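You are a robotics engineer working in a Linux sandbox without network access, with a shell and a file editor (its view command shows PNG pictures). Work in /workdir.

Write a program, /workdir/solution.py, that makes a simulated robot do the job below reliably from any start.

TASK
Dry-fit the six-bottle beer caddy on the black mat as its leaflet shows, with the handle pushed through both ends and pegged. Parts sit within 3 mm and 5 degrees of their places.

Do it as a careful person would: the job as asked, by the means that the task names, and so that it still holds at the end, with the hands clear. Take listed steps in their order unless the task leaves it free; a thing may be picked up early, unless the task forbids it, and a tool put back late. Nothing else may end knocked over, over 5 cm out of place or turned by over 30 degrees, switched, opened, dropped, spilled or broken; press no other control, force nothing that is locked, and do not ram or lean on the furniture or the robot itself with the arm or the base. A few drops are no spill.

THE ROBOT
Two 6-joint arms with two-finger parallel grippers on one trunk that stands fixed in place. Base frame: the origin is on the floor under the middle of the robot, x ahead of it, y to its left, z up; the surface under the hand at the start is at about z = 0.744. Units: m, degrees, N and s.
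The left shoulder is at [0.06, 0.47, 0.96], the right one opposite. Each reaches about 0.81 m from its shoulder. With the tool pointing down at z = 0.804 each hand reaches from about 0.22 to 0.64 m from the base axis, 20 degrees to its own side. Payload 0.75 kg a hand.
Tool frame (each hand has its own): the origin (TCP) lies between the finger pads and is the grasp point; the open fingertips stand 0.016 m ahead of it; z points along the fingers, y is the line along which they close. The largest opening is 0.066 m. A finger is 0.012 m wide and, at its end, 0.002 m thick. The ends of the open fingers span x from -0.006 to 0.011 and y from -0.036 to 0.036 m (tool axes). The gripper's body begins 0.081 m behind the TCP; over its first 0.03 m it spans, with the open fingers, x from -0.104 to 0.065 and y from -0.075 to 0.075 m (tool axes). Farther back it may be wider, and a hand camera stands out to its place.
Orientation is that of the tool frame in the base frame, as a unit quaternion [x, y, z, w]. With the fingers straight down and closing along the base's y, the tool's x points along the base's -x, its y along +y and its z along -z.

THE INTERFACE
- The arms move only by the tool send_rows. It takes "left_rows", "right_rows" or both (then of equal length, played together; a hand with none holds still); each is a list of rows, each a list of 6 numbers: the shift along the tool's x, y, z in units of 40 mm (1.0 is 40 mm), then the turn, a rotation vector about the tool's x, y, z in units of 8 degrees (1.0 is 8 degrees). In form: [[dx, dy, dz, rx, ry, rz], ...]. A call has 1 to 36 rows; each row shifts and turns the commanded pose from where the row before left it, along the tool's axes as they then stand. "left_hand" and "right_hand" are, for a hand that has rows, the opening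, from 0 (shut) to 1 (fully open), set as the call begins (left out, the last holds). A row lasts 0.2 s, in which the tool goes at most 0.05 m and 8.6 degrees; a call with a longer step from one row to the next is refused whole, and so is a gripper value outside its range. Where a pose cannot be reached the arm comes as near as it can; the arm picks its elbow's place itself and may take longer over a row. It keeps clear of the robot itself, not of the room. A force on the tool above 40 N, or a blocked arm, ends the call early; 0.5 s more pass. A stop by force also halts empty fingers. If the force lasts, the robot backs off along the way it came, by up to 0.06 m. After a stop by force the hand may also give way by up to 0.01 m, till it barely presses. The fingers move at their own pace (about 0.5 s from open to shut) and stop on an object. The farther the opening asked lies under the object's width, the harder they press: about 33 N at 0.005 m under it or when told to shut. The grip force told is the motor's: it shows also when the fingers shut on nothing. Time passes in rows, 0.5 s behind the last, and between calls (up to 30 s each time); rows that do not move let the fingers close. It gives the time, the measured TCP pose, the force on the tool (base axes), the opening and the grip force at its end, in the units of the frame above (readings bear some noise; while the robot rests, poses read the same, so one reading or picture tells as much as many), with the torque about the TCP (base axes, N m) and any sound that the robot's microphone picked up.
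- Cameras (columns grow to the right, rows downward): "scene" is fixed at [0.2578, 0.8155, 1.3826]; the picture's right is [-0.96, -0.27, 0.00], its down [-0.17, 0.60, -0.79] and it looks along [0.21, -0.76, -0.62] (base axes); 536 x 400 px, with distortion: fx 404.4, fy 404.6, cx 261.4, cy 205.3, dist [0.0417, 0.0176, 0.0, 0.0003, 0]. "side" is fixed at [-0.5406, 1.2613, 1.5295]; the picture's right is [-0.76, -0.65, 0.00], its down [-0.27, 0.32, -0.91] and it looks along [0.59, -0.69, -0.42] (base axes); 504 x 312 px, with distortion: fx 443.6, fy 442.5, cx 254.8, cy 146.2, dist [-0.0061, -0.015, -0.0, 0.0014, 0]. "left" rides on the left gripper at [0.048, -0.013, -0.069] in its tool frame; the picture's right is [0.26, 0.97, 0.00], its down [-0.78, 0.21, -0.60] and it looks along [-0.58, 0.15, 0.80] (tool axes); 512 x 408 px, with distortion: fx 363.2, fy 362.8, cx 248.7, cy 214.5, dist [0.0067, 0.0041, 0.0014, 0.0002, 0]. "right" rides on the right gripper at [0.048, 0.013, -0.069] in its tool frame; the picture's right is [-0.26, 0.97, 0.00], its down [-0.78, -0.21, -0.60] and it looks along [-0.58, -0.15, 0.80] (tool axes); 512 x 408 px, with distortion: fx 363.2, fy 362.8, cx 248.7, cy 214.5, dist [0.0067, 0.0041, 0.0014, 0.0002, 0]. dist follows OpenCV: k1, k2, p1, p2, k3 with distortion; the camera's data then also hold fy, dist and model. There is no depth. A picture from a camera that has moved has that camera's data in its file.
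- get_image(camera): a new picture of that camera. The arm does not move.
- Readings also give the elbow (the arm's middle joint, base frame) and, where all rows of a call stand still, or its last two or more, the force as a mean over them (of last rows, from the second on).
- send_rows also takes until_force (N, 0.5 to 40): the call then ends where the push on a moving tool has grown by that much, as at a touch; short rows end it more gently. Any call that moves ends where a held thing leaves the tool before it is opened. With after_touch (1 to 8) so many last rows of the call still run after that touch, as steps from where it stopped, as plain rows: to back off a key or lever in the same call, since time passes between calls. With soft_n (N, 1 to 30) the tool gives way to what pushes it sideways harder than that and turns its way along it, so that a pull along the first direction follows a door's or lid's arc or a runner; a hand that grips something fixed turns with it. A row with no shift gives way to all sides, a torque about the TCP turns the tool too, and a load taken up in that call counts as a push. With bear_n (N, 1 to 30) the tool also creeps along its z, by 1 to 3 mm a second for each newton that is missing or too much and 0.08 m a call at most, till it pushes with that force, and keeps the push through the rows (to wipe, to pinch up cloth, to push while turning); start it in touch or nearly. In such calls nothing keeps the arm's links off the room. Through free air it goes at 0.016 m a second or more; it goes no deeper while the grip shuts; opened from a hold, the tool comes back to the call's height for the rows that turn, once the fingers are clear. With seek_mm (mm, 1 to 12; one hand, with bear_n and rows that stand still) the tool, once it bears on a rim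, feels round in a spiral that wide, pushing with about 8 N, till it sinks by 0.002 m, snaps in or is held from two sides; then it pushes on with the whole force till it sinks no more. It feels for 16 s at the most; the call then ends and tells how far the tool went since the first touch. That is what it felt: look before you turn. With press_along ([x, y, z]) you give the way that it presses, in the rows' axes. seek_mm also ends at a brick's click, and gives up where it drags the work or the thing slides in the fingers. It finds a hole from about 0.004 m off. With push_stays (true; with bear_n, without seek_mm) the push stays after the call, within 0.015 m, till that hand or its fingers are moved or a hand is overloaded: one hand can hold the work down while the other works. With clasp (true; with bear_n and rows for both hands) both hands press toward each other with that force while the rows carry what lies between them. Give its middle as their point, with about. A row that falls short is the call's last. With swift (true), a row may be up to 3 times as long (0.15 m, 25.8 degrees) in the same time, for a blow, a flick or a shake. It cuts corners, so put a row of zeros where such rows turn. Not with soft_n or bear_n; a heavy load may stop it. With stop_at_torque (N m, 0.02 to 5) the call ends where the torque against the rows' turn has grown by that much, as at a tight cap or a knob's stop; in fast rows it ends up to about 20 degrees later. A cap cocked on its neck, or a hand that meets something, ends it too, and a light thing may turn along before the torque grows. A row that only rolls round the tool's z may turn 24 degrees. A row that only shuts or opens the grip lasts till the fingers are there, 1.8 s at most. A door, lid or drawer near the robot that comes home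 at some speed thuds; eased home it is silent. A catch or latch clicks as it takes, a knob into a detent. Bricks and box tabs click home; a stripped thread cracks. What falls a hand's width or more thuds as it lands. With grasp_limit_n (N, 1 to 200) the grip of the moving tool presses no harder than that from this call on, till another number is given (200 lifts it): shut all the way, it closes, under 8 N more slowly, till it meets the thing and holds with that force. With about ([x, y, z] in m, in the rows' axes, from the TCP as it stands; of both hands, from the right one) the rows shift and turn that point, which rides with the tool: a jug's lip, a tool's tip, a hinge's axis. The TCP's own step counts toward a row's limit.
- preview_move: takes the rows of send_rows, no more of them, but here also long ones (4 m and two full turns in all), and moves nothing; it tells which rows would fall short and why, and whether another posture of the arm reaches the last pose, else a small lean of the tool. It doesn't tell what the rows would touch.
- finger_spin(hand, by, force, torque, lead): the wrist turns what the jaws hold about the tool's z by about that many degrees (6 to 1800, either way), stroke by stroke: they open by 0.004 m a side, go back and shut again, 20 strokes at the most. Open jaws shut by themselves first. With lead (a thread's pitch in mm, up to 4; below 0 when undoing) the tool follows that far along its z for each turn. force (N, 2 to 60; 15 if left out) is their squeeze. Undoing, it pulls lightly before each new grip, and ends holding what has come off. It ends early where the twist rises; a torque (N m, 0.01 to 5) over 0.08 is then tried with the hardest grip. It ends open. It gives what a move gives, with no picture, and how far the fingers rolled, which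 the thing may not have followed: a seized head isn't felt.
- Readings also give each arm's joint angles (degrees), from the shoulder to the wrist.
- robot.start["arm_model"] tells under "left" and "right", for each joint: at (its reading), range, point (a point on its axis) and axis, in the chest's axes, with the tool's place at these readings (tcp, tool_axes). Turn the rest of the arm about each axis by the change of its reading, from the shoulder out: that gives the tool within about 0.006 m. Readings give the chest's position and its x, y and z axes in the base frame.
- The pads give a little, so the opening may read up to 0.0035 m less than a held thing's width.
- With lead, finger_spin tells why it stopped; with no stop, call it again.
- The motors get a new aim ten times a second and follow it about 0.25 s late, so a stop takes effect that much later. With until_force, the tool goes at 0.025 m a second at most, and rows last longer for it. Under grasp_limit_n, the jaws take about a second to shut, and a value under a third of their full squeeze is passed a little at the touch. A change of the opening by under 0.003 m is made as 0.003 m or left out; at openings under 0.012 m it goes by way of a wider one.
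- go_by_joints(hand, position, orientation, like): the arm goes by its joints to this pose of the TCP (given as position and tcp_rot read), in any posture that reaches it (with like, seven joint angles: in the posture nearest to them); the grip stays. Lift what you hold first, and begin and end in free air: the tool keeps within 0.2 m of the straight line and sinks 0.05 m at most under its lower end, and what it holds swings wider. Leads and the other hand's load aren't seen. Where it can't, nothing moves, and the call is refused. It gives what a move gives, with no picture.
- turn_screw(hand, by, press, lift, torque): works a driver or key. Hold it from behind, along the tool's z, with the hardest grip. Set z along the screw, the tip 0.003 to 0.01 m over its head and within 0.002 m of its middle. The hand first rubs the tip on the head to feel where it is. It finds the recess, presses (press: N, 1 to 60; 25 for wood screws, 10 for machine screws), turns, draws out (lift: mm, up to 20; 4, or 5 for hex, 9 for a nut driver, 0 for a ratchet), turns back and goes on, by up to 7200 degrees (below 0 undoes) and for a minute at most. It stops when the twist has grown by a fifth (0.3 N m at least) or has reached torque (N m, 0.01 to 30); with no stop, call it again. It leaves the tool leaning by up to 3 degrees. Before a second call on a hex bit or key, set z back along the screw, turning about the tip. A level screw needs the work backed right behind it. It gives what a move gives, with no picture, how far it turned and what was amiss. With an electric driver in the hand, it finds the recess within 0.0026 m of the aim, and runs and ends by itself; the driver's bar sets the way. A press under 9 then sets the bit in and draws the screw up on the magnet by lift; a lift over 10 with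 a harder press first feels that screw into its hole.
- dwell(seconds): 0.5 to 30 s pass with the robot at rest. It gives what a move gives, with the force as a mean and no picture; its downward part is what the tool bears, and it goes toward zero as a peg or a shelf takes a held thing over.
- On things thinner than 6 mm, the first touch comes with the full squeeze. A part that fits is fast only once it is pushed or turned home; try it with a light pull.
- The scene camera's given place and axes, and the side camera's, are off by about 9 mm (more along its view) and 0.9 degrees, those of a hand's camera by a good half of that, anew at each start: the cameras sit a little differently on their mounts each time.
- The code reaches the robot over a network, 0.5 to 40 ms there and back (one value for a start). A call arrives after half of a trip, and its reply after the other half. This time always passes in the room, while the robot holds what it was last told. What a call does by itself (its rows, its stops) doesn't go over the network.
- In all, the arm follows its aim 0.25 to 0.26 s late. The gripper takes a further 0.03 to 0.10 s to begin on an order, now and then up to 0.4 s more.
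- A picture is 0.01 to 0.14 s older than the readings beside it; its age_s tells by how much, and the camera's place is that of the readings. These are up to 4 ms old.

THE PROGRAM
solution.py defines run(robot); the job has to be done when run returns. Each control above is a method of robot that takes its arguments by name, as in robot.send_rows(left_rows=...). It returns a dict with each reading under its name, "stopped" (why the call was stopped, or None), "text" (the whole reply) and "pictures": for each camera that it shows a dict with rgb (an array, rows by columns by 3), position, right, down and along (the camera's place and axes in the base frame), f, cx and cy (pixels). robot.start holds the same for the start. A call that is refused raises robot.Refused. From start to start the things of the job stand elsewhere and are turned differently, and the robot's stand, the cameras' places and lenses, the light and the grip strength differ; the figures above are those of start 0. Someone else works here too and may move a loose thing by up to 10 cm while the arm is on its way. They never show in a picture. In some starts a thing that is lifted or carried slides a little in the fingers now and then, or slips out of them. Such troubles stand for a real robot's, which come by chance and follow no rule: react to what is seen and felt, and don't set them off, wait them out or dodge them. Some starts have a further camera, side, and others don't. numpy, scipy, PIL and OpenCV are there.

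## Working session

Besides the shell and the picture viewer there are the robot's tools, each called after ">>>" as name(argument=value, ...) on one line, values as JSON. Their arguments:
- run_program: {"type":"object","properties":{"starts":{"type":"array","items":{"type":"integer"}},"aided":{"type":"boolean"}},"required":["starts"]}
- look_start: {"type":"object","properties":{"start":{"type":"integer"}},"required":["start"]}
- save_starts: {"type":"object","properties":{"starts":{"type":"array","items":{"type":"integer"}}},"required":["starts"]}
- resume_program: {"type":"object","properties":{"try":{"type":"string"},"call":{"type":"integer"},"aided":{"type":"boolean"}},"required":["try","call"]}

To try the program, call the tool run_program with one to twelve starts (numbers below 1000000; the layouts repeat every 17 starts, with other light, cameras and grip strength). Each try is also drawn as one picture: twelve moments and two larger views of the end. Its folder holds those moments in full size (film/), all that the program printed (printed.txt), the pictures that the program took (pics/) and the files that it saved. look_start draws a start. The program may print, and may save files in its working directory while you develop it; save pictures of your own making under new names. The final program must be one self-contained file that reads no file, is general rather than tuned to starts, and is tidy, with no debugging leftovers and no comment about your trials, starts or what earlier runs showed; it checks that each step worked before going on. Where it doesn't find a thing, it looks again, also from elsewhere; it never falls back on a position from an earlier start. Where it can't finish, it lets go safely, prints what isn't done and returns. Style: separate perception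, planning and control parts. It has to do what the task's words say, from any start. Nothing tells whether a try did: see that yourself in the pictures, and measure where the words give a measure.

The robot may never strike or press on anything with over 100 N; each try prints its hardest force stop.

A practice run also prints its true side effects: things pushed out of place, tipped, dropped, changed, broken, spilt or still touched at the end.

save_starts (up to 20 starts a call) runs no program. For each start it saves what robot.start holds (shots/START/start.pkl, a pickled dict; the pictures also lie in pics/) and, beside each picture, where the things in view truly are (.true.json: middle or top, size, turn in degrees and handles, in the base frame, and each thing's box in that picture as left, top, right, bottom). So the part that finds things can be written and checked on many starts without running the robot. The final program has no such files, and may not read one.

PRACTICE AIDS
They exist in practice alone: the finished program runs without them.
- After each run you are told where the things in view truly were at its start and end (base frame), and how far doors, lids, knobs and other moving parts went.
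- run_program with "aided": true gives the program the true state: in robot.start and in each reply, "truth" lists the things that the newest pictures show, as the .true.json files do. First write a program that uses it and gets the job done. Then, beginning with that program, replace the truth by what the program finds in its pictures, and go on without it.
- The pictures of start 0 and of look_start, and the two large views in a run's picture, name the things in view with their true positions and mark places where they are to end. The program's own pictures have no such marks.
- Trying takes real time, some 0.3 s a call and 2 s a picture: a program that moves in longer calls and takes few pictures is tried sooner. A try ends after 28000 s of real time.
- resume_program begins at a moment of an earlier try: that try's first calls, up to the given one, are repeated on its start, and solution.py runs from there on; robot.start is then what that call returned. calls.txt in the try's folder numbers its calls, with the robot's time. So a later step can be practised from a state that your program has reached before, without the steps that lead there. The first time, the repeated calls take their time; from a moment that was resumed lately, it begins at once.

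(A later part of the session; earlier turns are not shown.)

```bash
cd /workdir; cat src/a_math.py src/b_shape.py
```

```text
from contextlib import contextmanager, suppress
from copy import copy
from functools import cached_property

import cv2
import numpy as np
from scipy.spatial import cKDTree
from scipy.spatial.transform import Rotation

MM = 0.001
DEG = np.pi / 180
HANDS = ("left", "right")
EX, EY, EZ = np.eye(3)


# ---------------------------------------------------------------- rigid motions

def rot(vector):
    return cv2.Rodrigues(np.asarray(vector, float))[0]


def rotvec(matrix):
    return Rotation.from_matrix(matrix[..., :3, :3]).as_rotvec()


def spin(axis, angles):
    """Turns about one of the three axes."""
    i, j = (axis + 1) % 3, (axis + 2) % 3
    out = np.zeros(np.shape(angles) + (3, 3))
    out[..., axis, axis] = 1
    out[..., i, i] = out[..., j, j] = np.cos(angles)
    out[..., j, i] = np.sin(angles)
    out[..., i, j] = -out[..., j, i]
    return out


def rx(angles):
    return spin(0, angles)


def ry(angles):
    return spin(1, angles)


def rz(angles):
    return spin(2, angles)


def frame(turn=np.eye(3), place=(0, 0, 0)):
    pose = np.zeros(np.broadcast_shapes(np.shape(turn)[:-2], np.shape(place)[:-1]) + (4, 4))
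    pose[..., :3, :3], pose[..., :3, 3], pose[..., 3, 3] = turn, place, 1
    return pose


def shift(x=0.0, y=0.0, z=0.0):
    return frame(place=(x, y, z))


def inv(pose):
    back = np.swapaxes(pose[..., :3, :3], -1, -2)
    return frame(back, -(back @ pose[..., :3, 3:])[..., 0])


def apply(pose, points):
    return np.asarray(points) @ pose[:3, :3].T + pose[:3, 3]


def local(pose, points):
    return (np.asarray(points) - pose[:3, 3]) @ pose[:3, :3]


def unit(v):
    v = np.asarray(v, float)
    return v / np.maximum(np.linalg.norm(v, axis=-1, keepdims=True), 1e-12)


def norm(v):
    return np.linalg.norm(v, axis=-1)


def skew(v):
    return np.array([[0, -v[2], v[1]], [v[2], 0, -v[0]], [-v[1], v[0], 0]])


def twist(step):
    """The pose of a small step (shift, rotation vector)."""
    return frame(rot(step[3:]), step[:3])


def gap(a, b):
    """The step (shift, rotation vector), in a's axes, that leads from pose a to pose b."""
    d = inv(a) @ b
    return np.r_[d[:3, 3], rotvec(d)]


def blend(a, b, share):
    return a @ twist(gap(a, b) * share)


def about(point, turn):
    """The motion that turns space about a point."""
    return frame(turn, point - turn @ point)


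def adjoint(pose):
    """Carries a small step from the axes of a pose into those of its parent."""
    out = np.zeros((6, 6))
    out[:3, :3] = out[3:, 3:] = pose[:3, :3]
    out[:3, 3:] = skew(pose[:3, 3]) @ pose[:3, :3]
    return out


def moved(poses, offset):
    """Poses shifted by an offset in their parent's axes."""
    return frame(place=offset) @ poses


def grid(*values):
    """Every combination of the values, as one flat array for each."""
    return [column.ravel() for column in np.meshgrid(*values, indexing="ij")]


def heading(pose):
    return np.arctan2(pose[1, 0], pose[0, 0])


# ---------------------------------------------------------------- solids

class Prism:
    """A flat outline with holes (mm), drawn out along the third of the named axes."""

    def __init__(self, axes, outline, low, high, holes=()):
        self.axes = np.eye(3)[["xyz".index(a) for a in axes]]
        self.low, self.high = low * MM, high * MM
        self.loops = []
        for k, loop in enumerate([outline, *holes]):
            loop = np.array(loop, float) * MM
            ahead = np.roll(loop, -1, 0)
            area = np.sum(loop[:, 0] * ahead[:, 1] - loop[:, 1] * ahead[:, 0])
            self.loops.append(loop if (area > 0) == (k == 0) else loop[::-1])
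        self.a = np.vstack(self.loops)
        self.d = np.vstack([np.roll(loop, -1, 0) - loop for loop in self.loops])

    def covers(self, uv):
        rel = uv[:, None] - self.a
        spans = (rel[..., 1] >= 0) != (rel[..., 1] >= self.d[:, 1])
        side = self.d[:, 0] * rel[..., 1] - self.d[:, 1] * rel[..., 0]
        return np.sum(spans & ((side > 0) == (self.d[:, 1] > 0)), 1) % 2 == 1

    def distance(self, points):
        p = points @ self.axes.T
        rel = p[:, None, :2] - self.a
        along = np.clip(np.sum(rel * self.d, 2) / np.sum(self.d ** 2, 1), 0, 1)
        flat = np.sqrt(np.sum((rel - along[..., None] * self.d) ** 2, 2).min(1))
        flat[self.covers(p[:, :2])] *= -1
        high = np.maximum(self.low - p[:, 2], p[:, 2] - self.high)
        outside = np.hypot(np.maximum(flat, 0), np.maximum(high, 0))
        return outside + np.minimum(np.maximum(flat, high), 0)

    def entry(self, eye, points):
        """How far (0 to 1) each ray from the eye to a point gets before it enters; inf if never."""
        o, ray = self.axes @ eye, (points - eye) @ self.axes.T
        rise = np.where(np.abs(ray[:, 2]) < 1e-12, 1e-12, ray[:, 2])
        t0, t1 = (self.low - o[2]) / rise, (self.high - o[2]) / rise
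        t0, t1 = np.maximum(np.minimum(t0, t1), 0), np.minimum(np.maximum(t0, t1), 1)
        rel = self.a - o[:2]
        den = ray[:, :1] * self.d[:, 1] - ray[:, 1:2] * self.d[:, 0]
        den = np.where(np.abs(den) < 1e-15, 1e-15, den)
        t = (rel[:, 0] * self.d[:, 1] - rel[:, 1] * self.d[:, 0]) / den
        s = (rel[:, 0] * ray[:, 1:2] - rel[:, 1] * ray[:, :1]) / den
        wall = np.where((s >= 0) & (s <= 1) & (t >= t0[:, None]) & (t <= t1[:, None]), t, np.inf).min(1)
        lid = (t0 < t1) & self.covers(o[:2] + t0[:, None] * ray[:, :2])
        return np.where(lid, t0, wall)

    def edges(self):
        """Rows of start, end and the two faces' normals."""
        rows = []
        for loop in self.loops:
            step = np.roll(loop, -1, 0) - loop
            out = np.c_[unit(np.c_[step[:, 1], -step[:, 0]]), np.zeros(len(loop))]
            for k, (p, d) in enumerate(zip(loop, step)):
                rows.append([[*p, self.low], [*(p + d), self.low], out[k], -EZ])
                rows.append([[*p, self.high], [*(p + d), self.high], out[k], EZ])
                rows.append([[*p, self.low], [*p, self.high], out[k], out[k - 1]])
        return np.array(rows) @ self.axes


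class Taper:
    """The convex solid between two flat outlines (mm) that have equally many corners."""

    def __init__(self, first, second):
        self.corners = np.array([*first, *second], float) * MM
        n = len(first)
        self.faces = [[k, (k + 1) % n, n + (k + 1) % n, n + k] for k in range(n)]
        self.faces += [list(range(n)), list(range(n, 2 * n))]
        middles = np.array([self.corners[face].mean(0) for face in self.faces])
        normals = np.array([np.linalg.svd(self.corners[face] - middle)[2][2]
                            for face, middle in zip(self.faces, middles)])
        self.normals = normals * np.sign(np.sum(normals * (middles - self.corners.mean(0)), 1))[:, None]
        self.offsets = np.sum(self.normals * middles, 1)

    def distance(self, points):
        return np.max(points @ self.normals.T - self.offsets, 1)

    def entry(self, eye, points):
        rate = (points - eye) @ self.normals.T
        t = (self.offsets - self.normals @ eye) / np.where(np.abs(rate) < 1e-12, 1e-12, rate)
        enters = np.max(np.where(rate < 0, t, 0), 1)
        return np.where(enters < np.min(np.where(rate < 0, 1, t), 1), enters, np.inf)

    def edges(self):
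        n, c, out = len(self.corners) // 2, self.corners, self.normals
        return np.array([row for k in range(n) for row in (
            [c[k], c[(k + 1) % n], out[k], out[n]], [c[n + k], c[n + (k + 1) % n], out[k], out[n + 1]],
            [c[k], c[n + k], out[k], out[k - 1]])])


class Boxes:
    """A set of boxes; their poses may have leading axes, for many placings at once."""

    def __init__(self, poses, halves):
        self.poses, self.halves = poses, halves

    @staticmethod
    def spanning(*bounds):
        """Upright boxes, each from its bounds (x0, x1, y0, y1, z0, z1) in mm."""
        bounds = np.array(bounds, float).reshape(-1, 3, 2) * MM
        return Boxes(np.array([shift(*middle) for middle in bounds.mean(2)]), np.ptp(bounds, axis=2) / 2)

    @staticmethod
    def around(prism):
        corners = prism.edges()[:, :2] / MM
        return Boxes.spanning(np.c_[corners.min((0, 1)), corners.max((0, 1))].ravel())

    @staticmethod
    def join(sets):
        lead = np.broadcast_shapes(*[s.poses.shape[:-3] for s in sets])
        return Boxes(np.concatenate([np.broadcast_to(s.poses, lead + s.poses.shape[-3:]) for s in sets], -3),
                     np.vstack([s.halves for s in sets]))

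    def at(self, poses):
        return Boxes(np.asarray(poses)[..., None, :, :] @ self.poses, self.halves)

    def grown(self, margin):
        return Boxes(self.poses, self.halves + margin)

    def bounds(self, margin=0.0):
        extent = np.einsum("...ij,...j->...i", np.abs(self.poses[..., :3, :3]), self.halves) + margin
        return self.poses[..., :3, 3] - extent, self.poses[..., :3, 3] + extent

    def clearance(self, other, enough):
        """For each placing, the least gap to the other boxes (negative in overlap), up to enough."""
        lead = np.broadcast_shapes(self.poses.shape[:-3], other.poses.shape[:-3])
        a, b = (np.broadcast_to(s.poses, lead + s.poses.shape[-3:]).reshape(-1, *s.poses.shape[-3:])
                for s in (self, other))
        a0, a1, b0, b1 = (np.broadcast_to(side, lead + side.shape[-2:]).reshape(-1, *side.shape[-2:])
                          for side in (*self.bounds(enough), *other.bounds()))
        out = np.full(len(a), float(enough))
        for first in range(0, len(a), 400):
            rows = slice(first, first + 400)
            n, j = np.nonzero(np.all((a0[rows].min(1)[:, None] < b1[rows]) & (a1[rows].max(1)[:, None] > b0[rows]), 2))
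            n += first
            pair, i = np.nonzero(np.all((a0[n] < b1[n, j][:, None]) & (a1[n] > b0[n, j][:, None]), 2))
            n, j = n[pair], j[pair]
            np.minimum.at(out, n, self.separation(a[n, i], self.halves[i], b[n, j], other.halves[j], enough))
        return out.reshape(lead)

    @staticmethod
    def separation(a, half_a, b, half_b, enough):
        """The widest gap along the fifteen axes that can part two boxes."""
        turn = a[:, :3, :3].transpose(0, 2, 1) @ b[:, :3, :3]
        step = np.einsum("nji,nj->ni", a[:, :3, :3], b[:, :3, 3] - a[:, :3, 3])
        size = np.abs(turn)
        out = np.maximum((np.abs(step) - half_a - np.einsum("nij,nj->ni", size, half_b)).max(1, initial=-1),
                         (np.abs(np.einsum("ni,nij->nj", step, turn)) - half_b
                          - np.einsum("ni,nij->nj", half_a, size)).max(1, initial=-1))
        near = out < enough
        turn, step, size, half_a, half_b = (v[near] for v in (turn, step, size, half_a, half_b))
        i, j = [1, 2, 0], [2, 0, 1]
        apart = (np.abs(step[:, j, None] * turn[:, i] - step[:, i, None] * turn[:, j])
                 - half_a[:, i, None] * size[:, j] - half_a[:, j, None] * size[:, i]
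                 - half_b[:, None, i] * size[:, :, j] - half_b[:, None, j] * size[:, :, i])
        length = np.sqrt(np.maximum(1 - turn ** 2, 1e-9))
        out[near] = np.maximum(out[near], np.where(length > 0.05, apart / length, -1).max((1, 2), initial=-1))
        return out

    def entry(self, eye, points):
        """How far (0 to 1) each ray from the eye to a point gets before it enters a box; inf if never."""
        turns = self.poses[:, :3, :3]
        start = np.einsum("kji,kj->ki", turns, eye - self.poses[:, :3, 3])[:, None]
        ray = (points - eye) @ turns
        ray = np.where(np.abs(ray) < 1e-12, 1e-12, ray)
        t0, t1 = (-self.halves[:, None] - start) / ray, (self.halves[:, None] - start) / ray
        enters = np.minimum(t0, t1).max(2)
        return np.where((enters > 0) & (enters < np.minimum(np.maximum(t0, t1).min(2), 1)), enters, np.inf).min(0)


class Shape:
    """A solid made of prisms, with the edges that a camera may see of it."""

    def __init__(self, prisms, marks=(), rounded=False, boxes=None):
        self.prisms = prisms
        self.boxes = boxes or Boxes.join([Boxes.around(p) for p in prisms])
        largest = [np.argmax(np.prod(self.boxes.halves, 1))]
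        self.core = Boxes(self.boxes.poses[largest], self.boxes.halves[largest])
        edges = np.vstack([p.edges() for p in prisms])
        self.low, self.high = edges[:, :2].min((0, 1)), edges[:, :2].max((0, 1))
        self.middle, self.radius = (self.low + self.high) / 2, norm(self.high - self.low) / 2
        if len(prisms) > 1:
            edges = edges[self.creased(edges)]
        self.edges = np.vstack([edges, *marks])
        bend = np.sum(self.edges[:, 2] * self.edges[:, 3], 1)
        self.soft = (bend > (0.6 if rounded else 0.85)) & (np.arange(len(bend)) < len(edges))
        self.plainness = 0.7 if rounded else 1.0  # how much of its outline a picture can be expected to show

    def creased(self, edges):
        """Tells true edges from the seams between prisms."""
        across = np.cross(unit(edges[:, 1] - edges[:, 0]), edges[:, 2])
        angle = (np.arange(72) + 0.5)[:, None, None] * 5 * DEG
        ring = edges[:, :2].mean(1) + 2e-5 * (np.cos(angle) * edges[:, 2] + np.sin(angle) * across)
        filled = np.sum(self.distance(ring.reshape(-1, 3)).reshape(72, -1) < 0, 0)
        return (filled != 36) & (filled != 72)

    def distance(self, points):
        return np.min([p.distance(points) for p in self.prisms], 0)

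    def entry(self, eye, points):
        ray = points - eye
        ray = np.where(np.abs(ray) < 1e-12, 1e-12, ray)
        t0, t1 = (self.low - eye) / ray, (self.high - eye) / ray
        near = np.maximum(np.minimum(t0, t1).max(1), 0) <= np.minimum(np.maximum(t0, t1).min(1), 1)
        out = np.full(len(points), np.inf)
        if near.any():
            out[near] = np.min([p.entry(eye, points[near]) for p in self.prisms], 0)
        return out


def mirrored(half):
    """An outline from its right half."""
    return [*half, *[(-u, v) for u, v in half[::-1] if u != 0]]


def oblong(u0, u1, v0, v1):
    return [(u0, v0), (u1, v0), (u1, v1), (u0, v1)]


def block(x0, x1, y0, y1, z0, z1):
    return Prism("xyz", oblong(x0, x1, y0, y1), z0, z1)


def circle(u, v, radius, corners=16):
    angle = np.arange(corners) * 2 * np.pi / corners
    return np.c_[u + radius * np.cos(angle), v + radius * np.sin(angle)]


def ring_mark(x, y, z, radius):
    """The rim of a bore in a level face, as edges."""
    rim = np.c_[circle(x, y, radius / 0.985, 12), np.full(12, z)] * MM
    up = np.tile(EZ * np.sign(z), (12, 1))
    return np.stack([rim, np.roll(rim, -1, 0), up, up], 1)
```

```bash
cd /workdir; cat src/bb_robot.py src/bc_kit.py
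```

```text
# ---------------------------------------------------------------- the robot

FULL_OPEN, EMPTY = 66 * MM, 1.2 * MM
FULL_SQUEEZE = 200
PAD = np.array([3.5, 0, 11]) * MM  # the middle of the patch with which the fingers hold, in the tool's axes
PADS = Boxes.spanning((-2, 9, -2, 2, 0, 16))  # the room between those patches
FINGER_ROOTS = {side: Boxes.spanning((-30, 28, *sorted([side * 4, side * 27]), -72, -36)) for side in (1, -1)}


def finger_shape(side):
    """One finger, with the inner edge of its tip at y = 0."""
    def flanks(z):
        return -1.3 - 0.38 * (16 - z), 8.55 + 0.185 * (16 - z)

    def faces(x, z):
        return side * 0.1085 * (16 - z), side * (1.15 + 0.438 * (16 - z) + 0.18 * (x - 3.2))

    def section(x0, x1, z):
        return [(x, faces(x, z)[k], z) for x, k in ((x0, 0), (x1, 0), (x1, 1), (x0, 1))]

    apex, root = -1.6, -36
    (a0, b0), (a1, b1), (a2, b2) = flanks(16), flanks(apex), flanks(root)
    levels = [16, 11, 5, -3, -17, root]
    slices = [(*flanks(z0), *sorted([faces(0, z1)[0], faces(flanks(z0)[1], z0)[1]]), z0, z1)
              for z1, z0 in zip(levels, levels[1:])]
    shape = Shape([Taper(section(a0, b0, 16), section(a1, b1, apex)),
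                   Taper(section(a1, 2, apex), section(a2, a2 + 2 - a1, root)),
                   Taper(section(2, b1, apex), section(b2 + 2 - b1, b2, root))],
                  boxes=Boxes.join([Boxes.spanning(*slices), FINGER_ROOTS[side]]))
    z = shape.edges[:, :2, 2]
    outer = (np.ptp(z, axis=1) > MM) | (z[:, 0] > 0.01)
    shape.edges, shape.soft = shape.edges[outer], shape.soft[outer]
    return shape


FINGERS = {side: finger_shape(side) for side in (1, -1)}


class Linkage:
    """The geometry of one arm. Joint angles are six numbers, or rows of them."""

    UPPER, FOREARM, HAND = np.array([0.0595, 0, 0.3]), 0.3, 0.1997
    LIMITS = np.array([[-110, 110], [-95, 68], [22, 165], [-168, 168], [14, 121], [-168, 168]]) * DEG
    ROOMY = LIMITS + np.array([[5, -5], [5, -4], [10, -5], [5, -5], [4, -5], [5, -5]]) * DEG  # the range for detours
    LINKS = [Boxes.spanning((-30, 30, -50, 50, -30, 310), (0, 85, -55, 55, 270, 330)),
             Boxes.spanning((-30, 30, -50, 50, -25, 90), (-30, 30, -32, 32, 90, 200), (-30, 30, -42, 42, 200, 320)),
             Boxes.spanning((-30, 55, -36, 36, -20, 45))]

    def __init__(self, name):
        side = 1 if name == "left" else -1
        self.shoulder = np.array([0.06, 0.47 * side, 0.96])
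        self.signs = np.array([-side, 1, 1, -side, 1, -side], float)
        self.palm = Boxes.spanning((-30, 30, -75, 75, -102, -72), (-27, 27, -36, 36, -160, -102),
                                   (25, 66, *sorted([-side * 1, -side * 25]), -95, -67),
                                   (-105, -57, -23, 23, -137, -81), (-60, -25, -20, 20, -150, -100))

    def frames(self, q):
        """The poses of the upper arm, the forearm, the wrist and the tool."""
        q = np.moveaxis(q * self.signs, -1, 0)
        upper = rz(q[0]) @ ry(q[1])
        elbow = self.shoulder + upper @ self.UPPER
        fore = upper @ ry(q[2])
        middle = elbow + fore[..., 2] * self.FOREARM
        wrist = fore @ rz(q[3]) @ ry(q[4])
        return (frame(upper, self.shoulder), frame(fore, elbow), frame(wrist, middle),
                frame(wrist @ rz(q[5]), middle + wrist[..., 2] * self.HAND))

    def tool(self, q):
        return self.frames(q)[3]

    def screws(self, q):
        """What a turn of each joint does to the tool: columns of shift and turn about the base's origin."""
        upper, fore, wrist, _ = self.frames(q)
        axes = np.array([EZ, upper[:3, 1], fore[:3, 1], fore[:3, 2], wrist[:3, 1], wrist[:3, 2]]) * self.signs[:, None]
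        points = np.array([link[:3, 3] for link in (upper, upper, fore, wrist, wrist, wrist)])
        return np.vstack([np.cross(points, axes).T, axes.T])

    def loads(self, q):
        """The torques that the arm's weight puts on its joints."""
        upper, fore, wrist, tool = self.frames(q)
        masses = [(2, 0.79, apply(upper, [0.02, 0, 0.2])), (3, 0.73, apply(fore, [0, 0, 0.185])),
                  (5, 0.12, apply(wrist, [0, 0, 0.045])), (6, 0.84, apply(tool, [-0.012, 0, -0.105]))]
        screws = self.screws(q)
        return sum(-9.81 * mass * (np.arange(6) < borne) * (np.r_[EZ, np.cross(point, EZ)] @ screws)
                   for borne, mass, point in masses)

    def joints(self, tools):
        """The joint angles for tool poses, with the elbow up; out of reach, those of the stretched arm."""
        wrist = tools[..., :3, 3] - tools[..., :3, 2] * self.HAND - self.shoulder
        upper, kink = norm(self.UPPER), np.arctan2(self.UPPER[0], self.UPPER[2])
        bend = np.arccos(np.clip((norm(wrist) ** 2 - upper ** 2 - self.FOREARM ** 2) / (2 * upper * self.FOREARM), -1, 1))
        swing = np.arctan2(wrist[..., 1], wrist[..., 0])
        lean = (np.arctan2(norm(wrist[..., :2]), wrist[..., 2])
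                - np.arctan2(self.FOREARM * np.sin(bend), upper + self.FOREARM * np.cos(bend)))
        rest = np.swapaxes(rz(swing) @ ry(lean + bend), -1, -2) @ tools[..., :3, :3]
        return np.stack([swing, lean - kink, bend + kink, np.arctan2(rest[..., 1, 2], rest[..., 0, 2]),
                         np.arccos(np.clip(rest[..., 2, 2], -1, 1)),
                         np.arctan2(rest[..., 2, 1], -rest[..., 2, 0])], -1) * self.signs

    def leeway(self, q):
        """How far the joints are from the nearest of their limits; negative beyond."""
        return np.minimum(q - self.LIMITS[:, 0], self.LIMITS[:, 1] - q).min(-1)

    def hand(self, opening):
        """The gripper's boxes, in the tool's axes."""
        return Boxes.join([self.palm.grown(2 * MM), *[FINGERS[side].boxes.at(shift(y=side * opening / 2)) for side in FINGERS]])

    def closing(self, width, spare):
        """The gripper's boxes both before and after it shuts on something."""
        return Boxes.join([self.hand(width + spare), self.hand(width)])

    def links(self, q):
        return Boxes.join([boxes.at(pose) for boxes, pose in zip(self.LINKS, self.frames(q))])


TRUNK = Boxes.spanning((-300, 188, -620, 620, 700, 836), (-260, -140, -60, 60, 836, 1700), (-200, 40, -110, 110, 1450, 1700),
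                       (-30, 150, 380, 560, 836, 915), (-30, 150, -560, -380, 836, 915))


# ---------------------------------------------------------------- the kit and its bench

QUARTER = rz(90 * DEG)
TURNS_Z = [np.eye(4), frame(rz(np.pi))]
TURNS_XZ = TURNS_Z + [frame(rx(np.pi)), frame(ry(np.pi))]
ROLL = frame(rx(90 * DEG))  # leaves the handle unchanged but for its bores
MORTISE, CROSSING, SLOT, POST, BORE = 112, 35.85, 76.1, 84.5, 127.2  # mm from the floor's middle


class Kind:
    """One sort of part: its solid, the turns that leave it unchanged, and its places in the floor's axes."""

    def __init__(self, name, shape, twins, places, red=False):
        self.name, self.shape, self.twins, self.places, self.red = name, shape, np.array(twins), places, red
        volumes = np.prod(2 * shape.boxes.halves, 1)
        self.weight, self.centre = 9.81 * 560 * volumes.sum(), volumes @ shape.boxes.poses[:, :3, 3] / volumes.sum()


def placed(turn, x, y, z):
    return frame(turn, np.array([x, y, z]) * MM)


def floor_kind():
    inner, outer = MORTISE - 6.4, MORTISE + 6.4
    mortises = [oblong(s * inner, s * outer, -40.5, 40.5) for s in (1, -1)]
    with_groove = mirrored([(inner, -3.4), (inner, -40.5), (outer, -40.5), (outer, 40.5), (inner, 40.5), (inner, 3.4)])
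    outline = oblong(-132, 132, -95, 95)
    shape = Shape([Prism("xyz", outline, -18, -6, mortises), Prism("xyz", outline, -6, 0, [with_groove])],
                  boxes=Boxes.spanning((-inner, inner, -40.5, 40.5, -18, 0), (-132, 132, 40.5, 95, -18, 0), (-132, 132, -95, -40.5, -18, 0),
                                       (outer, 132, -40.5, 40.5, -18, 0), (-132, -outer, -40.5, 40.5, -18, 0)))
    return Kind("floor", shape, TURNS_Z, [])


def panel_kind():
    half = [(38, -16), (40, -14), (40, 0), (95, 0), (95, 90), (89.4, 90), (89.4, 103), (87.4, 105), (81.6, 105),
            (79.6, 103), (79.6, 12), (72.6, 12), (72.6, 88.5), (71.1, 90), (63.7, 90), (63.7, 106), (27.8, 206.8),
            (27.3, 222.5), (21.2, 235), (8, 240)]
    side = Boxes.join([Boxes.spanning((79.6, 89.4, -6, 6, 90, 105)),
                       Boxes.spanning((-30, 0, -6, 6, 0, 107)).at(placed(ry(-np.arctan2(35.9, 100.8)), 63.7, 0, 106))])
    boxes = Boxes.join([Boxes.spanning((-40, 40, -6, 6, -16, 0), (-95, 95, -6, 6, 0, 90), (-63.7, 63.7, -6, 6, 90, 106),
                                       (-27.8, 27.8, -6, 6, 106, 240)), *[side.at(turn) for turn in TURNS_Z]])
    shape = Shape([Prism("xzy", mirrored(half), -6, 6, [oblong(-9.7, 9.7, 207.1, 226.6)])], boxes=boxes)
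    return Kind("end panel", shape, TURNS_Z, [placed(QUARTER, s * MORTISE, 0, 0) for s in (1, -1)])


def long_divider_kind():
    outer, inner = CROSSING + 3.45, CROSSING - 3.45
    half = [(102, 0), (105, 3), (105, 76), (outer + 2, 76), (outer, 74), (outer, 41), (inner, 41), (inner, 74),
            (inner - 2, 76)]
    return Kind("long divider", Shape([Prism("xzy", mirrored(half), -3, 3)]), TURNS_Z, [placed(np.eye(3), 0, 0, -6)])


def short_divider_kind():
    half = [(3.5, 35.5), (3.5, 2), (5.5, 0), (67.5, 0), (67.5, 70)]
    return Kind("short divider", Shape([Prism("xzy", mirrored(half), -3, 3)]), TURNS_Z,
                [placed(QUARTER, s * CROSSING, 0, 0) for s in (1, -1)])


def slat_kind(name, heights, red):
    shape = Shape([Prism("xyz", mirrored([(105.2, -6), (105.2, -2.9), (124, -2.9), (124, 2.9), (105.2, 2.9), (105.2, 6)]), -13, 13)],
                  boxes=Boxes.spanning((-105.2, 105.2, -6, 6, -13, 13), (-124, 124, -2.9, 2.9, -13, 13)))
    return Kind(name, shape, TURNS_XZ, [placed(np.eye(3), 0, s * SLOT, z) for z in heights for s in (1, -1)], red)


def rail_kind():
    holes = [oblong(s * MORTISE - 6.7, s * MORTISE + 6.7, -5.6, 5.6) for s in (1, -1)]
    return Kind("top rail", Shape([Prism("xyz", oblong(-130, 130, -16, 16), -5.5, 5.5, holes)]), TURNS_XZ,
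                [placed(np.eye(3), 0, s * POST, 95.5) for s in (1, -1)])


def handle_kind():
    section = mirrored([(8.3, -9), (9, -8.3), (9, 8.3), (8.3, 9)])
    rims = [ring_mark(s * BORE, 0, z, 4.5) for s in (1, -1) for z in (9, -9)]
    return Kind("handle", Shape([Prism("yzx", section, -147.3, 147.3)], rims, rounded=True), TURNS_XZ,
                [placed(np.eye(3), 0, 0, 216.1)])


def peg_kind():
    shape = Shape([Prism("xyz", circle(0, 0, 7.5), 0, 25), Prism("xyz", circle(0, 0, 4), -26, 0)])
    return Kind("peg", shape, [frame(rz(k * 15 * DEG)) for k in range(24)],
                [placed(np.eye(3), s * BORE, 0, 225.1) for s in (1, -1)], red=True)


FLOOR, PANEL, LONG, SHORT = floor_kind(), panel_kind(), long_divider_kind(), short_divider_kind()
PALE, RED = slat_kind("pale slat", (25, 77), False), slat_kind("red slat", (51,), True)
RAIL, HANDLE, PEG = rail_kind(), handle_kind(), peg_kind()
BOARDS = (PANEL, LONG, SHORT)  # the parts that stand on edge in their racks, and can lean there
SLIDING = (HANDLE, PEG)  # the parts that can still shift lengthwise when they are fitted
PEEPHOLE = Boxes.spanning((-10, 10, -0.1, 0.1, 207, 227))  # what shows through a panel's hole is too dark to be told
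CADDY = Boxes.spanning((-135, 135, -100, 100, 0, 250))  # the room that it takes above its floor

# The bench's axes: the origin on the table under the mat's middle, x away from the robot, y to the left.
TABLE_HEIGHT = 0.74
MAT = Shape([block(-108.5, 108.5, -154.5, 154.5, 0, 2)])
ON_MAT = placed(QUARTER.T, 0, 0, 20)
NOTCHES = 187.2 + 42.1 * np.arange(6)


def racks():
    """The plates and racks that are screwed to the bench."""
    walls = np.r_[171, np.c_[NOTCHES - 6.6, NOTCHES + 6.6].ravel(), 413]
    comb = [(171, 4), *[(y, z) for a, b in walls.reshape(-1, 2) for y, z in ((a, 10), (a, 19.5), (b, 19.5), (b, 10))][1:-1],
            (413, 4)]
    spans = [(-223.5, -203.4), (-63.2, -43.2)]
    teeth = Boxes.spanning(*[(*span, a, b, 4, 19.5) for span in spans for a, b in walls.reshape(-1, 2)])
    slats = [block(-266.5, 68, 165, 416, 0, 4), block(20.3, 56.3, 190.1, 295.3, 4, 32.2)]
    rails = [block(-273, -119, -140, 140, 0, 4), *[block(-271, -122, s * 75, s * 85, 4, 12) for s in (1, -1)]]
    boards = [block(-266.5, 68, -416, -165, 0, 4),
              *[block(-101, 9, a, b, 4, 21.6) for a, b in ((-201.3, -183), (-261.3, -208.7), (-323, -268.7), (-386.8, -336.6), (-413, -400.2))],
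              *[block(-217 + t * 3.7, -217 + t * 15.3, -290.5 + s * 59.5, -290.5 + s * 80, 4, 28) for s in (1, -1) for t in (1, -1)]]
    holes = [ring_mark(38.3, y, 32.2, 4.9) for y in (215.1, 270.2)]
    return [Shape(slats + [Prism("yzx", comb, *span) for span in spans], holes, boxes=Boxes.join([teeth, Shape(slats).boxes])),
            Shape(rails), Shape(boards)]


RACKS = racks()
# Each part in its rack, with its play there along and across (mm) and in turn (degrees).
RACKED = [(FLOOR, ON_MAT, (6, 6, 2.5)), *[(PANEL, placed(np.eye(3), -47, y, 22), (2, 0.7, 0.3)) for y in (-330.3, -393.8)],
          (LONG, placed(QUARTER, -217, -290.7, 8), (5, 0.5, 0.3)),
          *[(SHORT, placed(np.eye(3), -47, y, 6), (4, 0.7, 0.3)) for y in (-205.3, -265.3)],
          *[(RED if k < 2 else PALE, placed(np.eye(3), -133, y, 23), (7, 0.6, 0.3)) for k, y in enumerate(NOTCHES)],
          *[(RAIL, placed(QUARTER, x, 0, 17.5), (6, 5, 2.5)) for x in (-140, -202)],
          (HANDLE, placed(QUARTER, -260, -10, 21), (15, 6, 2.5))]
# The table, the wall, the leaflet and the neighbours' things, none of which may be touched.
TABLE = Boxes.spanning((-310, 500, -1500, 1500, -60, 0))
TABLE_TOP = Shape([block(-307, 330, -1500, 439, -40, 0), block(-400, 330, 444.3, 1500, -40, 0)], boxes=TABLE)
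STRAYS = Boxes.spanning((-310, 330, -432, 600, 0, 65))  # where a part may lie while it is not known where
SURROUNDINGS = Boxes.join([
    Boxes.spanning((330, 500, -1500, 1500, 0, 1200), (-310, 330, -1100, -432, 0, 45), (-310, 330, 600, 1500, 0, 140),
                   (130, 330, -1100, -470, 0, 260)),
    Boxes.spanning((0, 120, -50, 400, 0, 295)).at(placed(ry(28 * DEG), 128, 0, 0))])
```

```bash
cd /workdir; cat src/f_find.py src/g_space.py
```

```text
# ---------------------------------------------------------------- perception: finding what is not where it was

class Marks:
    """Points spread evenly along the edges of a solid."""

    def __init__(self, edges, soft, count):
        lengths = norm(edges[:, 1] - edges[:, 0])
        ends = np.cumsum(lengths)
        at = (np.arange(count) + 0.5) * ends[-1] / count
        row = np.searchsorted(ends, at)
        along = unit(edges[row, 1] - edges[row, 0])
        self.point, self.step = edges[row, 1] - along * (ends[row] - at)[:, None], along * ends[-1] / count
        self.faces, self.soft = edges[row, 2:], soft[row]
        self.inner = self.point - 2.5 * MM * self.faces.sum(1)

    def shown(self, eyes):
        """For each place of an eye, the marks that are turned toward it."""
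        first, second = (eyes @ face.T > np.sum(face * self.point, 1) for face in self.faces.transpose(1, 0, 2))
        return np.where(self.soft, first != second, first | second)


class Clue:
    """What one picture shows besides the things that are known."""

    CELL, FAR = 4, 5.0

    def __init__(self, picture, eye, screens, bodies=(), table=None):
        """screens: boxes in whose outline nothing can be told; table: the pose of the table, if it is known."""
        self.picture, self.eye = picture, eye
        cells = np.dstack(np.meshgrid(*[np.arange(0, n, self.CELL) + self.CELL / 2 for n in picture.size]))
        ends = apply(eye, picture.rays(cells).reshape(-1, 3) * self.FAR)

        def depth(sets):
            shares = np.min([np.ones(len(ends)), *[boxes.entry(eye[:3, 3], ends) for boxes in sets]], 0)
            fine = np.kron(shares.reshape(cells.shape[:2]), np.ones((self.CELL, self.CELL)))
            return fine[:picture.size[1], :picture.size[0]].astype(np.float32) * self.FAR

        solids = [(body.shape, body.pose) for body in bodies] + ([] if table is None else [(TABLE_TOP, table)])
        screened = depth([screens, *[body.boxes for body in bodies if body.kind is HANDLE]])  # its rounded edges show anywhere on it
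        self.depth = np.minimum(screened, depth([shape.boxes.at(pose) for shape, pose in solids]))
        unknown = ((screened > self.depth) | (screened == self.FAR)).astype(np.uint8)
        if solids:
            known = Stretches(picture, eye, solids, range(len(solids)), screens, margin=-5)
            halves = known.normal[:, ::-1] * [0.5, -0.5] * known.length[:, None]
            cv2.polylines(unknown, np.round(np.stack([known.pixel - halves, known.pixel + halves], 1)).astype(np.int32), False, 0, 3)
        self.edges, self.unknown = Edges(picture.edges.strength * unknown, picture.edges.angle), unknown > 0
        painted = depth([body.boxes.grown(2 * MM) for body in bodies if body.kind and body.kind.red])
        self.red = np.where((painted <= self.depth) & (painted < self.FAR), np.minimum(picture.redness, 0), picture.redness)

    def pixels(self, points):
        """The pixels of points in the camera's axes, their indices, and whether the points are in sight."""
        pixels = self.picture.project(points)
        u, v = np.moveaxis(np.clip(pixels + 0.5, 0, self.picture.size - 1).astype(np.int32), -1, 0)
        clear = (points[..., 2] > 0.03) & (points[..., 2] < self.depth[v, u] * 1.02 + 4 * MM)
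        return pixels, (v, u), clear & self.picture.inside(pixels)

    def score(self, marks, poses, blur, red=None):
        return np.concatenate([self.weigh(marks, some, blur, red)[0] for some in np.array_split(poses, len(poses) // 500 + 1)])

    def weigh(self, marks, poses, blur, red):
        """For each pose of a solid: how much edge (pixels) speaks for it, less what speaks against it, and how much is in sight."""
        to_camera = inv(self.eye) @ poses
        turns, places = to_camera[:, :3, :3].transpose(0, 2, 1), to_camera[:, None, :3, 3]
        shown = marks.shown(inv(to_camera)[:, :3, 3])
        points = (marks.point @ turns + places)[shown]
        pixels, index, clear = self.pixels(points)
        clear &= self.unknown[index]
        shown[shown], points, pixels = clear, points[clear], pixels[clear]
        steps = (marks.step @ turns)[shown]
        steps = (steps[:, :2] - points[:, :2] * steps[:, 2:] / points[:, 2:]) / points[:, 2:] * self.picture.focal
        values = self.edges.near(pixels, self.edges.layers(steps[:, ::-1] * [1, -1]), blur) - 0.2
        if red is not None:
            colour = self.red[self.pixels((marks.inner @ turns + places)[shown])[1]]
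            values += 0.5 * colour if red else -0.5 * np.maximum(colour, 0)
        return [np.bincount(np.nonzero(shown)[0], weights * norm(steps), len(poses)) for weights in (values, 1)]

    def guesses(self, marks, turns, red, rng):
        """Poses, with these turns up to a heading, that lay some mark on some edge and rest about on what lies behind."""
        weights = self.edges.strength ** 2 * (self.depth < self.FAR)
        if red:
            weights = weights * np.maximum(cv2.dilate(self.red, np.ones((5, 5))), 0.002)
        count = len(turns)
        v, u = np.divmod(np.searchsorted(np.cumsum(weights, dtype=float), rng.random(count) * weights.sum(dtype=float) * 0.9999), weights.shape[1])
        along = np.c_[-np.sin(self.edges.angle[v, u]), np.cos(self.edges.angle[v, u])]
        ray, beside = (self.picture.rays(np.c_[u, v] + step) @ self.eye[:3, :3].T for step in (0.0, along))
        plane, mark = np.cross(ray, beside), rng.integers(len(marks.point), size=count)
        point, step = (np.einsum("nij,nj->ni", turns, column[mark]) for column in (marks.point, marks.step))
        a, b = np.sum(plane[:, :2] * step[:, :2], 1), plane[:, 1] * step[:, 0] - plane[:, 0] * step[:, 1]
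        either = np.arccos(np.clip(-plane[:, 2] * step[:, 2] / np.maximum(np.hypot(a, b), 1e-15), -1, 1))
        swing = rz(np.where(np.hypot(a, b) > 1e-12, np.arctan2(b, a) + either * rng.choice([-1, 1], count), rng.uniform(0, 7, count)))
        rise = point[:, 2] - (turns[:, 2] @ marks.point.T).min(1) + rng.normal(0, 12 * MM, count) * (rng.random(count) < 0.4)
        places = self.eye[:3, 3] + ray * (self.depth[v, u] - rise / np.maximum(-ray[:, 2], 0.2))[:, None]
        return frame(swing @ turns, places - np.einsum("nij,nj->ni", swing, point))


class Finder:
    """Searches pictures for a part, in whatever pose it lies."""

    LATEST = 18  # how many of the hands' pictures it takes

    def __init__(self, world, sightings, refuted=(), near=None):
        """refuted: places at which the part has been looked for in vain; near: a place from which it will not have gone far."""
        self.world, self.rng = world, np.random.default_rng()
        sightings = [each for k, each in enumerate(sightings) if each.name not in HANDS or k >= len(sightings) - self.LATEST]
        bodies, bench = [body for body in world.present() if not isinstance(body.parent, Hand)], world.bench.pose
        self.ground = Boxes.join([TABLE.at(bench), *[body.boxes for body in bodies]])
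        self.clues = [Clue(each.picture, bench @ each.eye, Boxes.join([each.screens, SURROUNDINGS]).at(bench), bodies, bench)
                      for each in sightings]
        self.close = [clue for clue, each in zip(self.clues, sightings) if each.name in HANDS]
        self.refuted, self.near = refuted, near

    def turns(self, part, count):
        """Turns in which the part may have come to rest: as it was, on one of its sides, or leaning."""
        size = part.shape.high - part.shape.low
        sides = np.array([ry(-90 * DEG), ry(90 * DEG), rx(90 * DEG), rx(-90 * DEG), np.eye(3), rx(np.pi), part.pose[:3, :3]])
        odds = np.r_[np.repeat(1 / size, 2), np.sum(1 / size)]
        leans = self.rng.normal(0, 20 * DEG, (count, 3)) * (self.rng.random((count, 3)) < 0.25)
        return sides[self.rng.choice(7, count, p=odds / odds.sum())] @ Rotation.from_rotvec(leans).as_matrix()

    def score(self, part, marks, poses, blur):
        """What the pictures say for each pose; less if the part would float or stick in something."""
        score = sum(clue.score(marks, poses, blur, part.kind.red) for clue in self.clues)
        for place in self.refuted:
            score[norm(poses[:, :3, 3] - place) < 0.3 * part.shape.radius + 10 * MM] = 0
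        if part.kind in BOARDS:  # they do not come to stand on their heads
            score[poses[:, 2, 2] < -0.5] = 0
        if self.near is not None:
            score /= 1 + (norm((poses[:, :3, 3] - self.near)[:, :2]) / 0.3) ** 2
        rows = score > 0
        floating = np.maximum(part.shape.boxes.at(poses[rows]).clearance(self.ground, 30 * MM), 0)
        sunk = part.shape.core.at(poses[rows]).clearance(self.ground, 0)
        score[rows] /= 1 + (floating / (12 * MM)) ** 2 + (sunk / (8 * MM)) ** 2
        return score

    def witnesses(self, part, pose):
        """The places of the hand cameras that have seen a part plainly at a pose, and how many have seen that it is not there."""
        marks, enough = Marks(part.shape.edges, part.shape.soft, 300), 400 * part.shape.radius + 25
        weighed = [(clue, *np.ravel(clue.weigh(marks, pose[None], 2.5, part.kind.red))) for clue in self.close]
        return ([clue.eye[:3, 3] for clue, score, amount in weighed if score > max(0.22 * amount * part.shape.plainness, enough)],
                sum(score < -max(0.1 * amount, enough / 2) for _, score, amount in weighed))

    def best(self, part):
        """The pose for which the pictures speak most, and by how much (pixels of edge)."""
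        shape, rng = part.shape, self.rng
        marks, poses = Marks(shape.edges, shape.soft, 130), []
        for clue in self.clues:
            guesses = clue.guesses(marks, self.turns(part, 5000), part.kind.red, rng)
            poses.append(guesses[np.argsort(-clue.score(marks, guesses, 4, part.kind.red))[:150]])
        poses = np.concatenate([*poses, part.pose[None]])
        scores = self.score(part, marks, poses, 4)
        size = shape.high - shape.low
        stride = np.r_[4 * MM + 0.06 * size, 12 * MM / np.sqrt(np.sum(size ** 2) - size ** 2)]
        for kept, blur, share in ((100, 4, 1), (70, 4, 1), (50, 4, 0.7), (30, 2.5, 0.6), (20, 2.5, 0.5), (12, 2.5, 0.3),
                                  (8, 1.5, 0.3), (6, 1.5, 0.2), (4, 1.5, 0.15), (3, 1.5, 0.1)):
            poses = poses[np.argsort(-scores)[:kept]]
            steps = rng.normal(size=(len(poses), 900 // kept, 6)) * stride * share
            steps *= (rng.random(steps.shape) < 0.45) * (np.arange(steps.shape[1]) > 0)[:, None]
            turns = Rotation.from_rotvec(steps[..., 3:].reshape(-1, 3)).as_matrix().reshape(*steps.shape[:2], 3, 3)
            heirs = poses[:, None] @ frame(turns, steps[..., :3] + shape.middle - turns @ shape.middle)
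            scores = self.score(part, marks, heirs.reshape(-1, 4, 4), blur).reshape(len(poses), -1)
            poses, scores = heirs[np.arange(len(poses)), np.argmax(scores, 1)], scores.max(1)
        return poses[np.argmax(scores)], scores.max()

    def guess(self, part):
        pose, score = self.best(part)
        return pose, score, *self.witnesses(part, pose)


def bench_guesses(world):
    """For each camera, the pose of the bench that fits its picture best."""
    solids = [(shape, np.eye(4)) for shape in (*RACKS, MAT)] + [(kind.shape, pose) for kind, pose, _ in RACKED]
    edges = np.vstack([shape.edges @ pose[:3, :3].T + np.outer([1, 1, 0, 0], pose[:3, 3]) for shape, pose in solids])
    soft, rng = np.concatenate([shape.soft for shape, _ in solids]), np.random.default_rng(0)
    marks, arms = Marks(edges, soft, 500), Boxes.join([hand.boxes() for hand in world.hands.values()])
    for name, picture in sorted(world.pictures.items(), key=lambda item: item[0] in HANDS):
        clue = Clue(picture, world.cameras[name].pose, arms)
        steps = rng.uniform([0.4, -0.3, -25 * DEG], [0.7, 0.3, 25 * DEG], (12000, 3))
        for blur, jitter in ((5, 12), (4, 6), (2.5, 3), (1.5, 1)):
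            poses = frame(rz(steps[:, 2]), np.c_[steps[:, :2], np.full(len(steps), TABLE_HEIGHT)])
            order = np.argsort(-clue.score(marks, poses, blur))[:60]
            steps = np.repeat(steps[order], 20, 0) + rng.normal(size=(1200, 3)) * jitter * [MM, MM, 0.25 * DEG]
        yield poses[order[0]]


def first_sight(start):
    """The world as the first pictures show it, and the sightings of it."""
    tried = []
    for bench in bench_guesses(World(start)):
        world = World(start)
        world.furnish(bench)
        sightings = [Sighting(world, name, world.pictures[name]) for name in sorted(world.pictures, key=HANDS.__contains__)]
        for sighting in sightings:
            if sighting.name in HANDS:
                sighting.lay([world.hands[sighting.name]])
            sighting.absorb()
        for sighting in sightings:
            sighting.assess()
        support = min(sighting.total(world.present()).support[0] for sighting in sightings if sighting.name in HANDS)
        tried.append((support, world, sightings))
        if support > 0.4:
            break
    return max(tried, key=lambda each: each[0])


# ---------------------------------------------------------------- planning: free space and ways through it

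class Trouble(Exception):
    """A step did not work out."""


class NoWay(Trouble):
    """No plan was found, and nothing has moved."""


class Space:
    """What one arm, with what it carries, has to keep clear of."""

    SWEEP = np.array([0.65, 0.65, 0.5, 0.22, 0.3, 0.16])  # about how far each joint moves the hand, m per radian
    SAFE = 25 * MM

    def __init__(self, world, hand, opening=None, load=None, ignored=(), others=None):
        """load: (part, its pose in the tool's axes); others: boxes in the place of the other arm."""
        self.linkage = hand.linkage
        self.gripper = hand.linkage.hand(hand.opening if opening is None else opening)
        self.load = load and load[0].shape.boxes.at(load[1])
        self.sweep = self.SWEEP + (norm(self.load.poses[:, :3, 3]) + norm(self.load.halves)).max() * 0.6 if load else self.SWEEP
        ignored = [*ignored, load and load[0]]
        things = [body.boxes.grown(world.slack(body)) for body in world.present() if body not in ignored]
        bench = Boxes.join([TABLE, SURROUNDINGS.grown(5 * MM), *[STRAYS] * world.searching]).at(world.bench.pose)
        self.obstacles = Boxes.join([TRUNK, bench, *things, *([self.arm_of(world.other(hand))] if others is None else others)])

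    @staticmethod
    def arm_of(hand, q=None, opening=None, margin=8 * MM):
        q = hand.q if q is None else q
        gripper = hand.linkage.hand(hand.opening if opening is None else opening)
        return Boxes.join([hand.linkage.links(q).grown(margin), gripper.at(hand.linkage.tool(q)).grown(margin)])

    def clearance(self, q, enough=SAFE):
        """The least gap that the arm and its load keep; -1 beyond the joints' limits."""
        upper, fore, wrist, tool = self.linkage.frames(q)
        upper, fore, wrist = (boxes.at(pose) for boxes, pose in zip(Linkage.LINKS, (upper, fore, wrist)))
        carried = Boxes.join([self.gripper, self.load] if self.load else [self.gripper]).at(tool)
        out = np.minimum(Boxes.join([fore, wrist, carried]).clearance(self.obstacles, enough), carried.clearance(upper, enough))
        if self.load:
            out = np.minimum(out, self.load.at(tool).clearance(fore, enough))
        return np.where(self.linkage.leeway(q) < 0, -1, out)

    def headway(self, q):
        """The clearance on a journey. A load may slide down in the fingers, so the gap under it counts by half."""
        if not self.load:
            return self.clearance(q)
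        sunk = self.load.at(moved(self.linkage.tool(q), -self.SAFE * EZ)).clearance(self.obstacles, self.SAFE)
        return np.minimum(self.clearance(q), (sunk + self.SAFE) / 2)

    def reach(self, tools, enough=SAFE):
        """For rows of tool poses that follow each other: the joint angles, and the least clearance of each row."""
        q = self.linkage.joints(tools)
        good = np.all(self.linkage.leeway(q) > 0, -1) & np.all(np.abs(np.diff(q, axis=-2)) < 40 * DEG, (-1, -2))
        clear = np.full(good.shape, -1.0)
        if good.any():
            clear[good] = self.clearance(q[good], enough).min(-1)
        return q, clear

    def length(self, a, b):
        return norm((b - a) * self.sweep)

    def route(self, start, goal):
        """Corners of a free way in joint space: one that keeps a safe distance if there is one, or else a narrower one."""
        for share in (1, 0.6):
            with suppress(NoWay):
                return self.explore(start, goal, share * self.SAFE, 800)
        return self.explore(start, goal, 0.35 * self.SAFE, 2000)

    def explore(self, start, goal, room, patience):
        """Grows a tree from each end until they meet. Near its ends the way may be as narrow as they are."""
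        start = np.clip(start, *(self.linkage.LIMITS + [1e-4, -1e-4]).T)
        ends = np.array([start, goal])
        floors = np.minimum(self.headway(ends), room)
        if floors[1] < 0:
            raise NoWay("the goal is not free")
        floors = floors - 0.3 * np.abs(floors) - 0.2 * MM
        rng = np.random.default_rng()

        def free_part(a, b):
            """The last free point on the line from a to b."""
            line = np.linspace(a, b, int(self.length(a, b) / 0.012) + 2)[1:]
            needed = np.minimum((floors + 0.12 * self.length(line[:, None], ends)).min(1), room)
            for first in range(0, len(line), 24):
                blocked = np.flatnonzero(self.headway(line[first:first + 24]) < needed[first:first + 24])
                if len(blocked):
                    return line[first + blocked[0] - 3] if first + blocked[0] >= 3 else a
            return b

        def joined(a, b):
            return np.array_equal(free_part(a, b), b)

        def escape(end):
            """A point up from an end, or back along its fingers."""
            tool = self.linkage.tool(end)
            away = unit(rng.uniform(0, 1) * EZ - rng.uniform(0, 1) * tool[:3, 2] + rng.normal(0, 0.25, 3))
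            return self.linkage.joints(moved(tool, away * rng.uniform(0.03, 0.2)))

        if joined(start, goal):
            return [start, goal]
        trees = [[(end, None)] for end in ends]

        def grow(tree, aim):
            near = int(np.argmin(self.length(np.array([node for node, _ in tree]), aim)))
            new = free_part(tree[near][0], aim)
            if not np.array_equal(new, tree[near][0]):
                tree.append((new, near))
            return np.array_equal(new, aim)

        def branch(tree):
            nodes, k = [], len(tree) - 1
            while k is not None:
                nodes.append(tree[k][0])
                k = tree[k][1]
            return nodes

        for turn in range(patience):
            side = turn % 2
            if turn < 8 or rng.random() < 0.4:
                aim = escape(trees[side][rng.integers(len(trees[side]))][0])
            else:
                aim = start + (goal - start) * rng.random() + rng.normal(0, min(0.25 + turn / 150, 1), 6) * [0.6, 0.6, 0.6, 1, 1, 1]
            size = len(trees[side])
            grow(trees[side], np.clip(aim, *self.linkage.ROOMY.T))
            if len(trees[side]) > size and grow(trees[1 - side], trees[side][-1][0]):
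                return self.shortened(branch(trees[0])[::-1] + branch(trees[1])[1:], joined, rng)
        raise NoWay("no free way was found")

    def shortened(self, corners, joined, rng):
        for turn in range(16):
            k = 0
            while turn % 5 == 0 and k < len(corners) - 2:
                if joined(corners[k], corners[k + 2]):
                    del corners[k + 1]
                else:
                    k += 1
            if len(corners) > 2:
                k = rng.integers(1, len(corners) - 1)
                cut = corners[k] + (corners[k + rng.choice([-1, 1])] - corners[k]) * rng.uniform(0.2, 0.7)
                if joined(corners[k - 1], cut) and joined(cut, corners[k + 1]):
                    corners[k] = cut
        return corners

    def paced(self, corners):
        """Joint angles for each row along a way: slowly where it is narrow, with a rest at each corner."""
        rows = []
        for a, b in zip(corners, corners[1:]):
            line = np.linspace(a, b, int(self.length(a, b) / 0.01) + 3)
            tools = self.linkage.tool(line)
            pace = np.clip(self.clearance(line, 0.05)[1:] * 0.9, 0.012, 0.044)
            turned = norm(rotvec(inv(tools[:-1]) @ tools[1:]))
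            time_at = np.r_[0, np.cumsum(np.maximum(norm(np.diff(tools[:, :3, 3], axis=0)) / pace, turned / (8 * DEG)) + 1e-6)]
            shares = np.interp(np.linspace(0, time_at[-1], int(time_at[-1]) + 2)[1:], time_at, np.linspace(0, 1, len(line)))
            rows += [a + (b - a) * share for share in (*shares, 1)]
        return np.array(rows)
```

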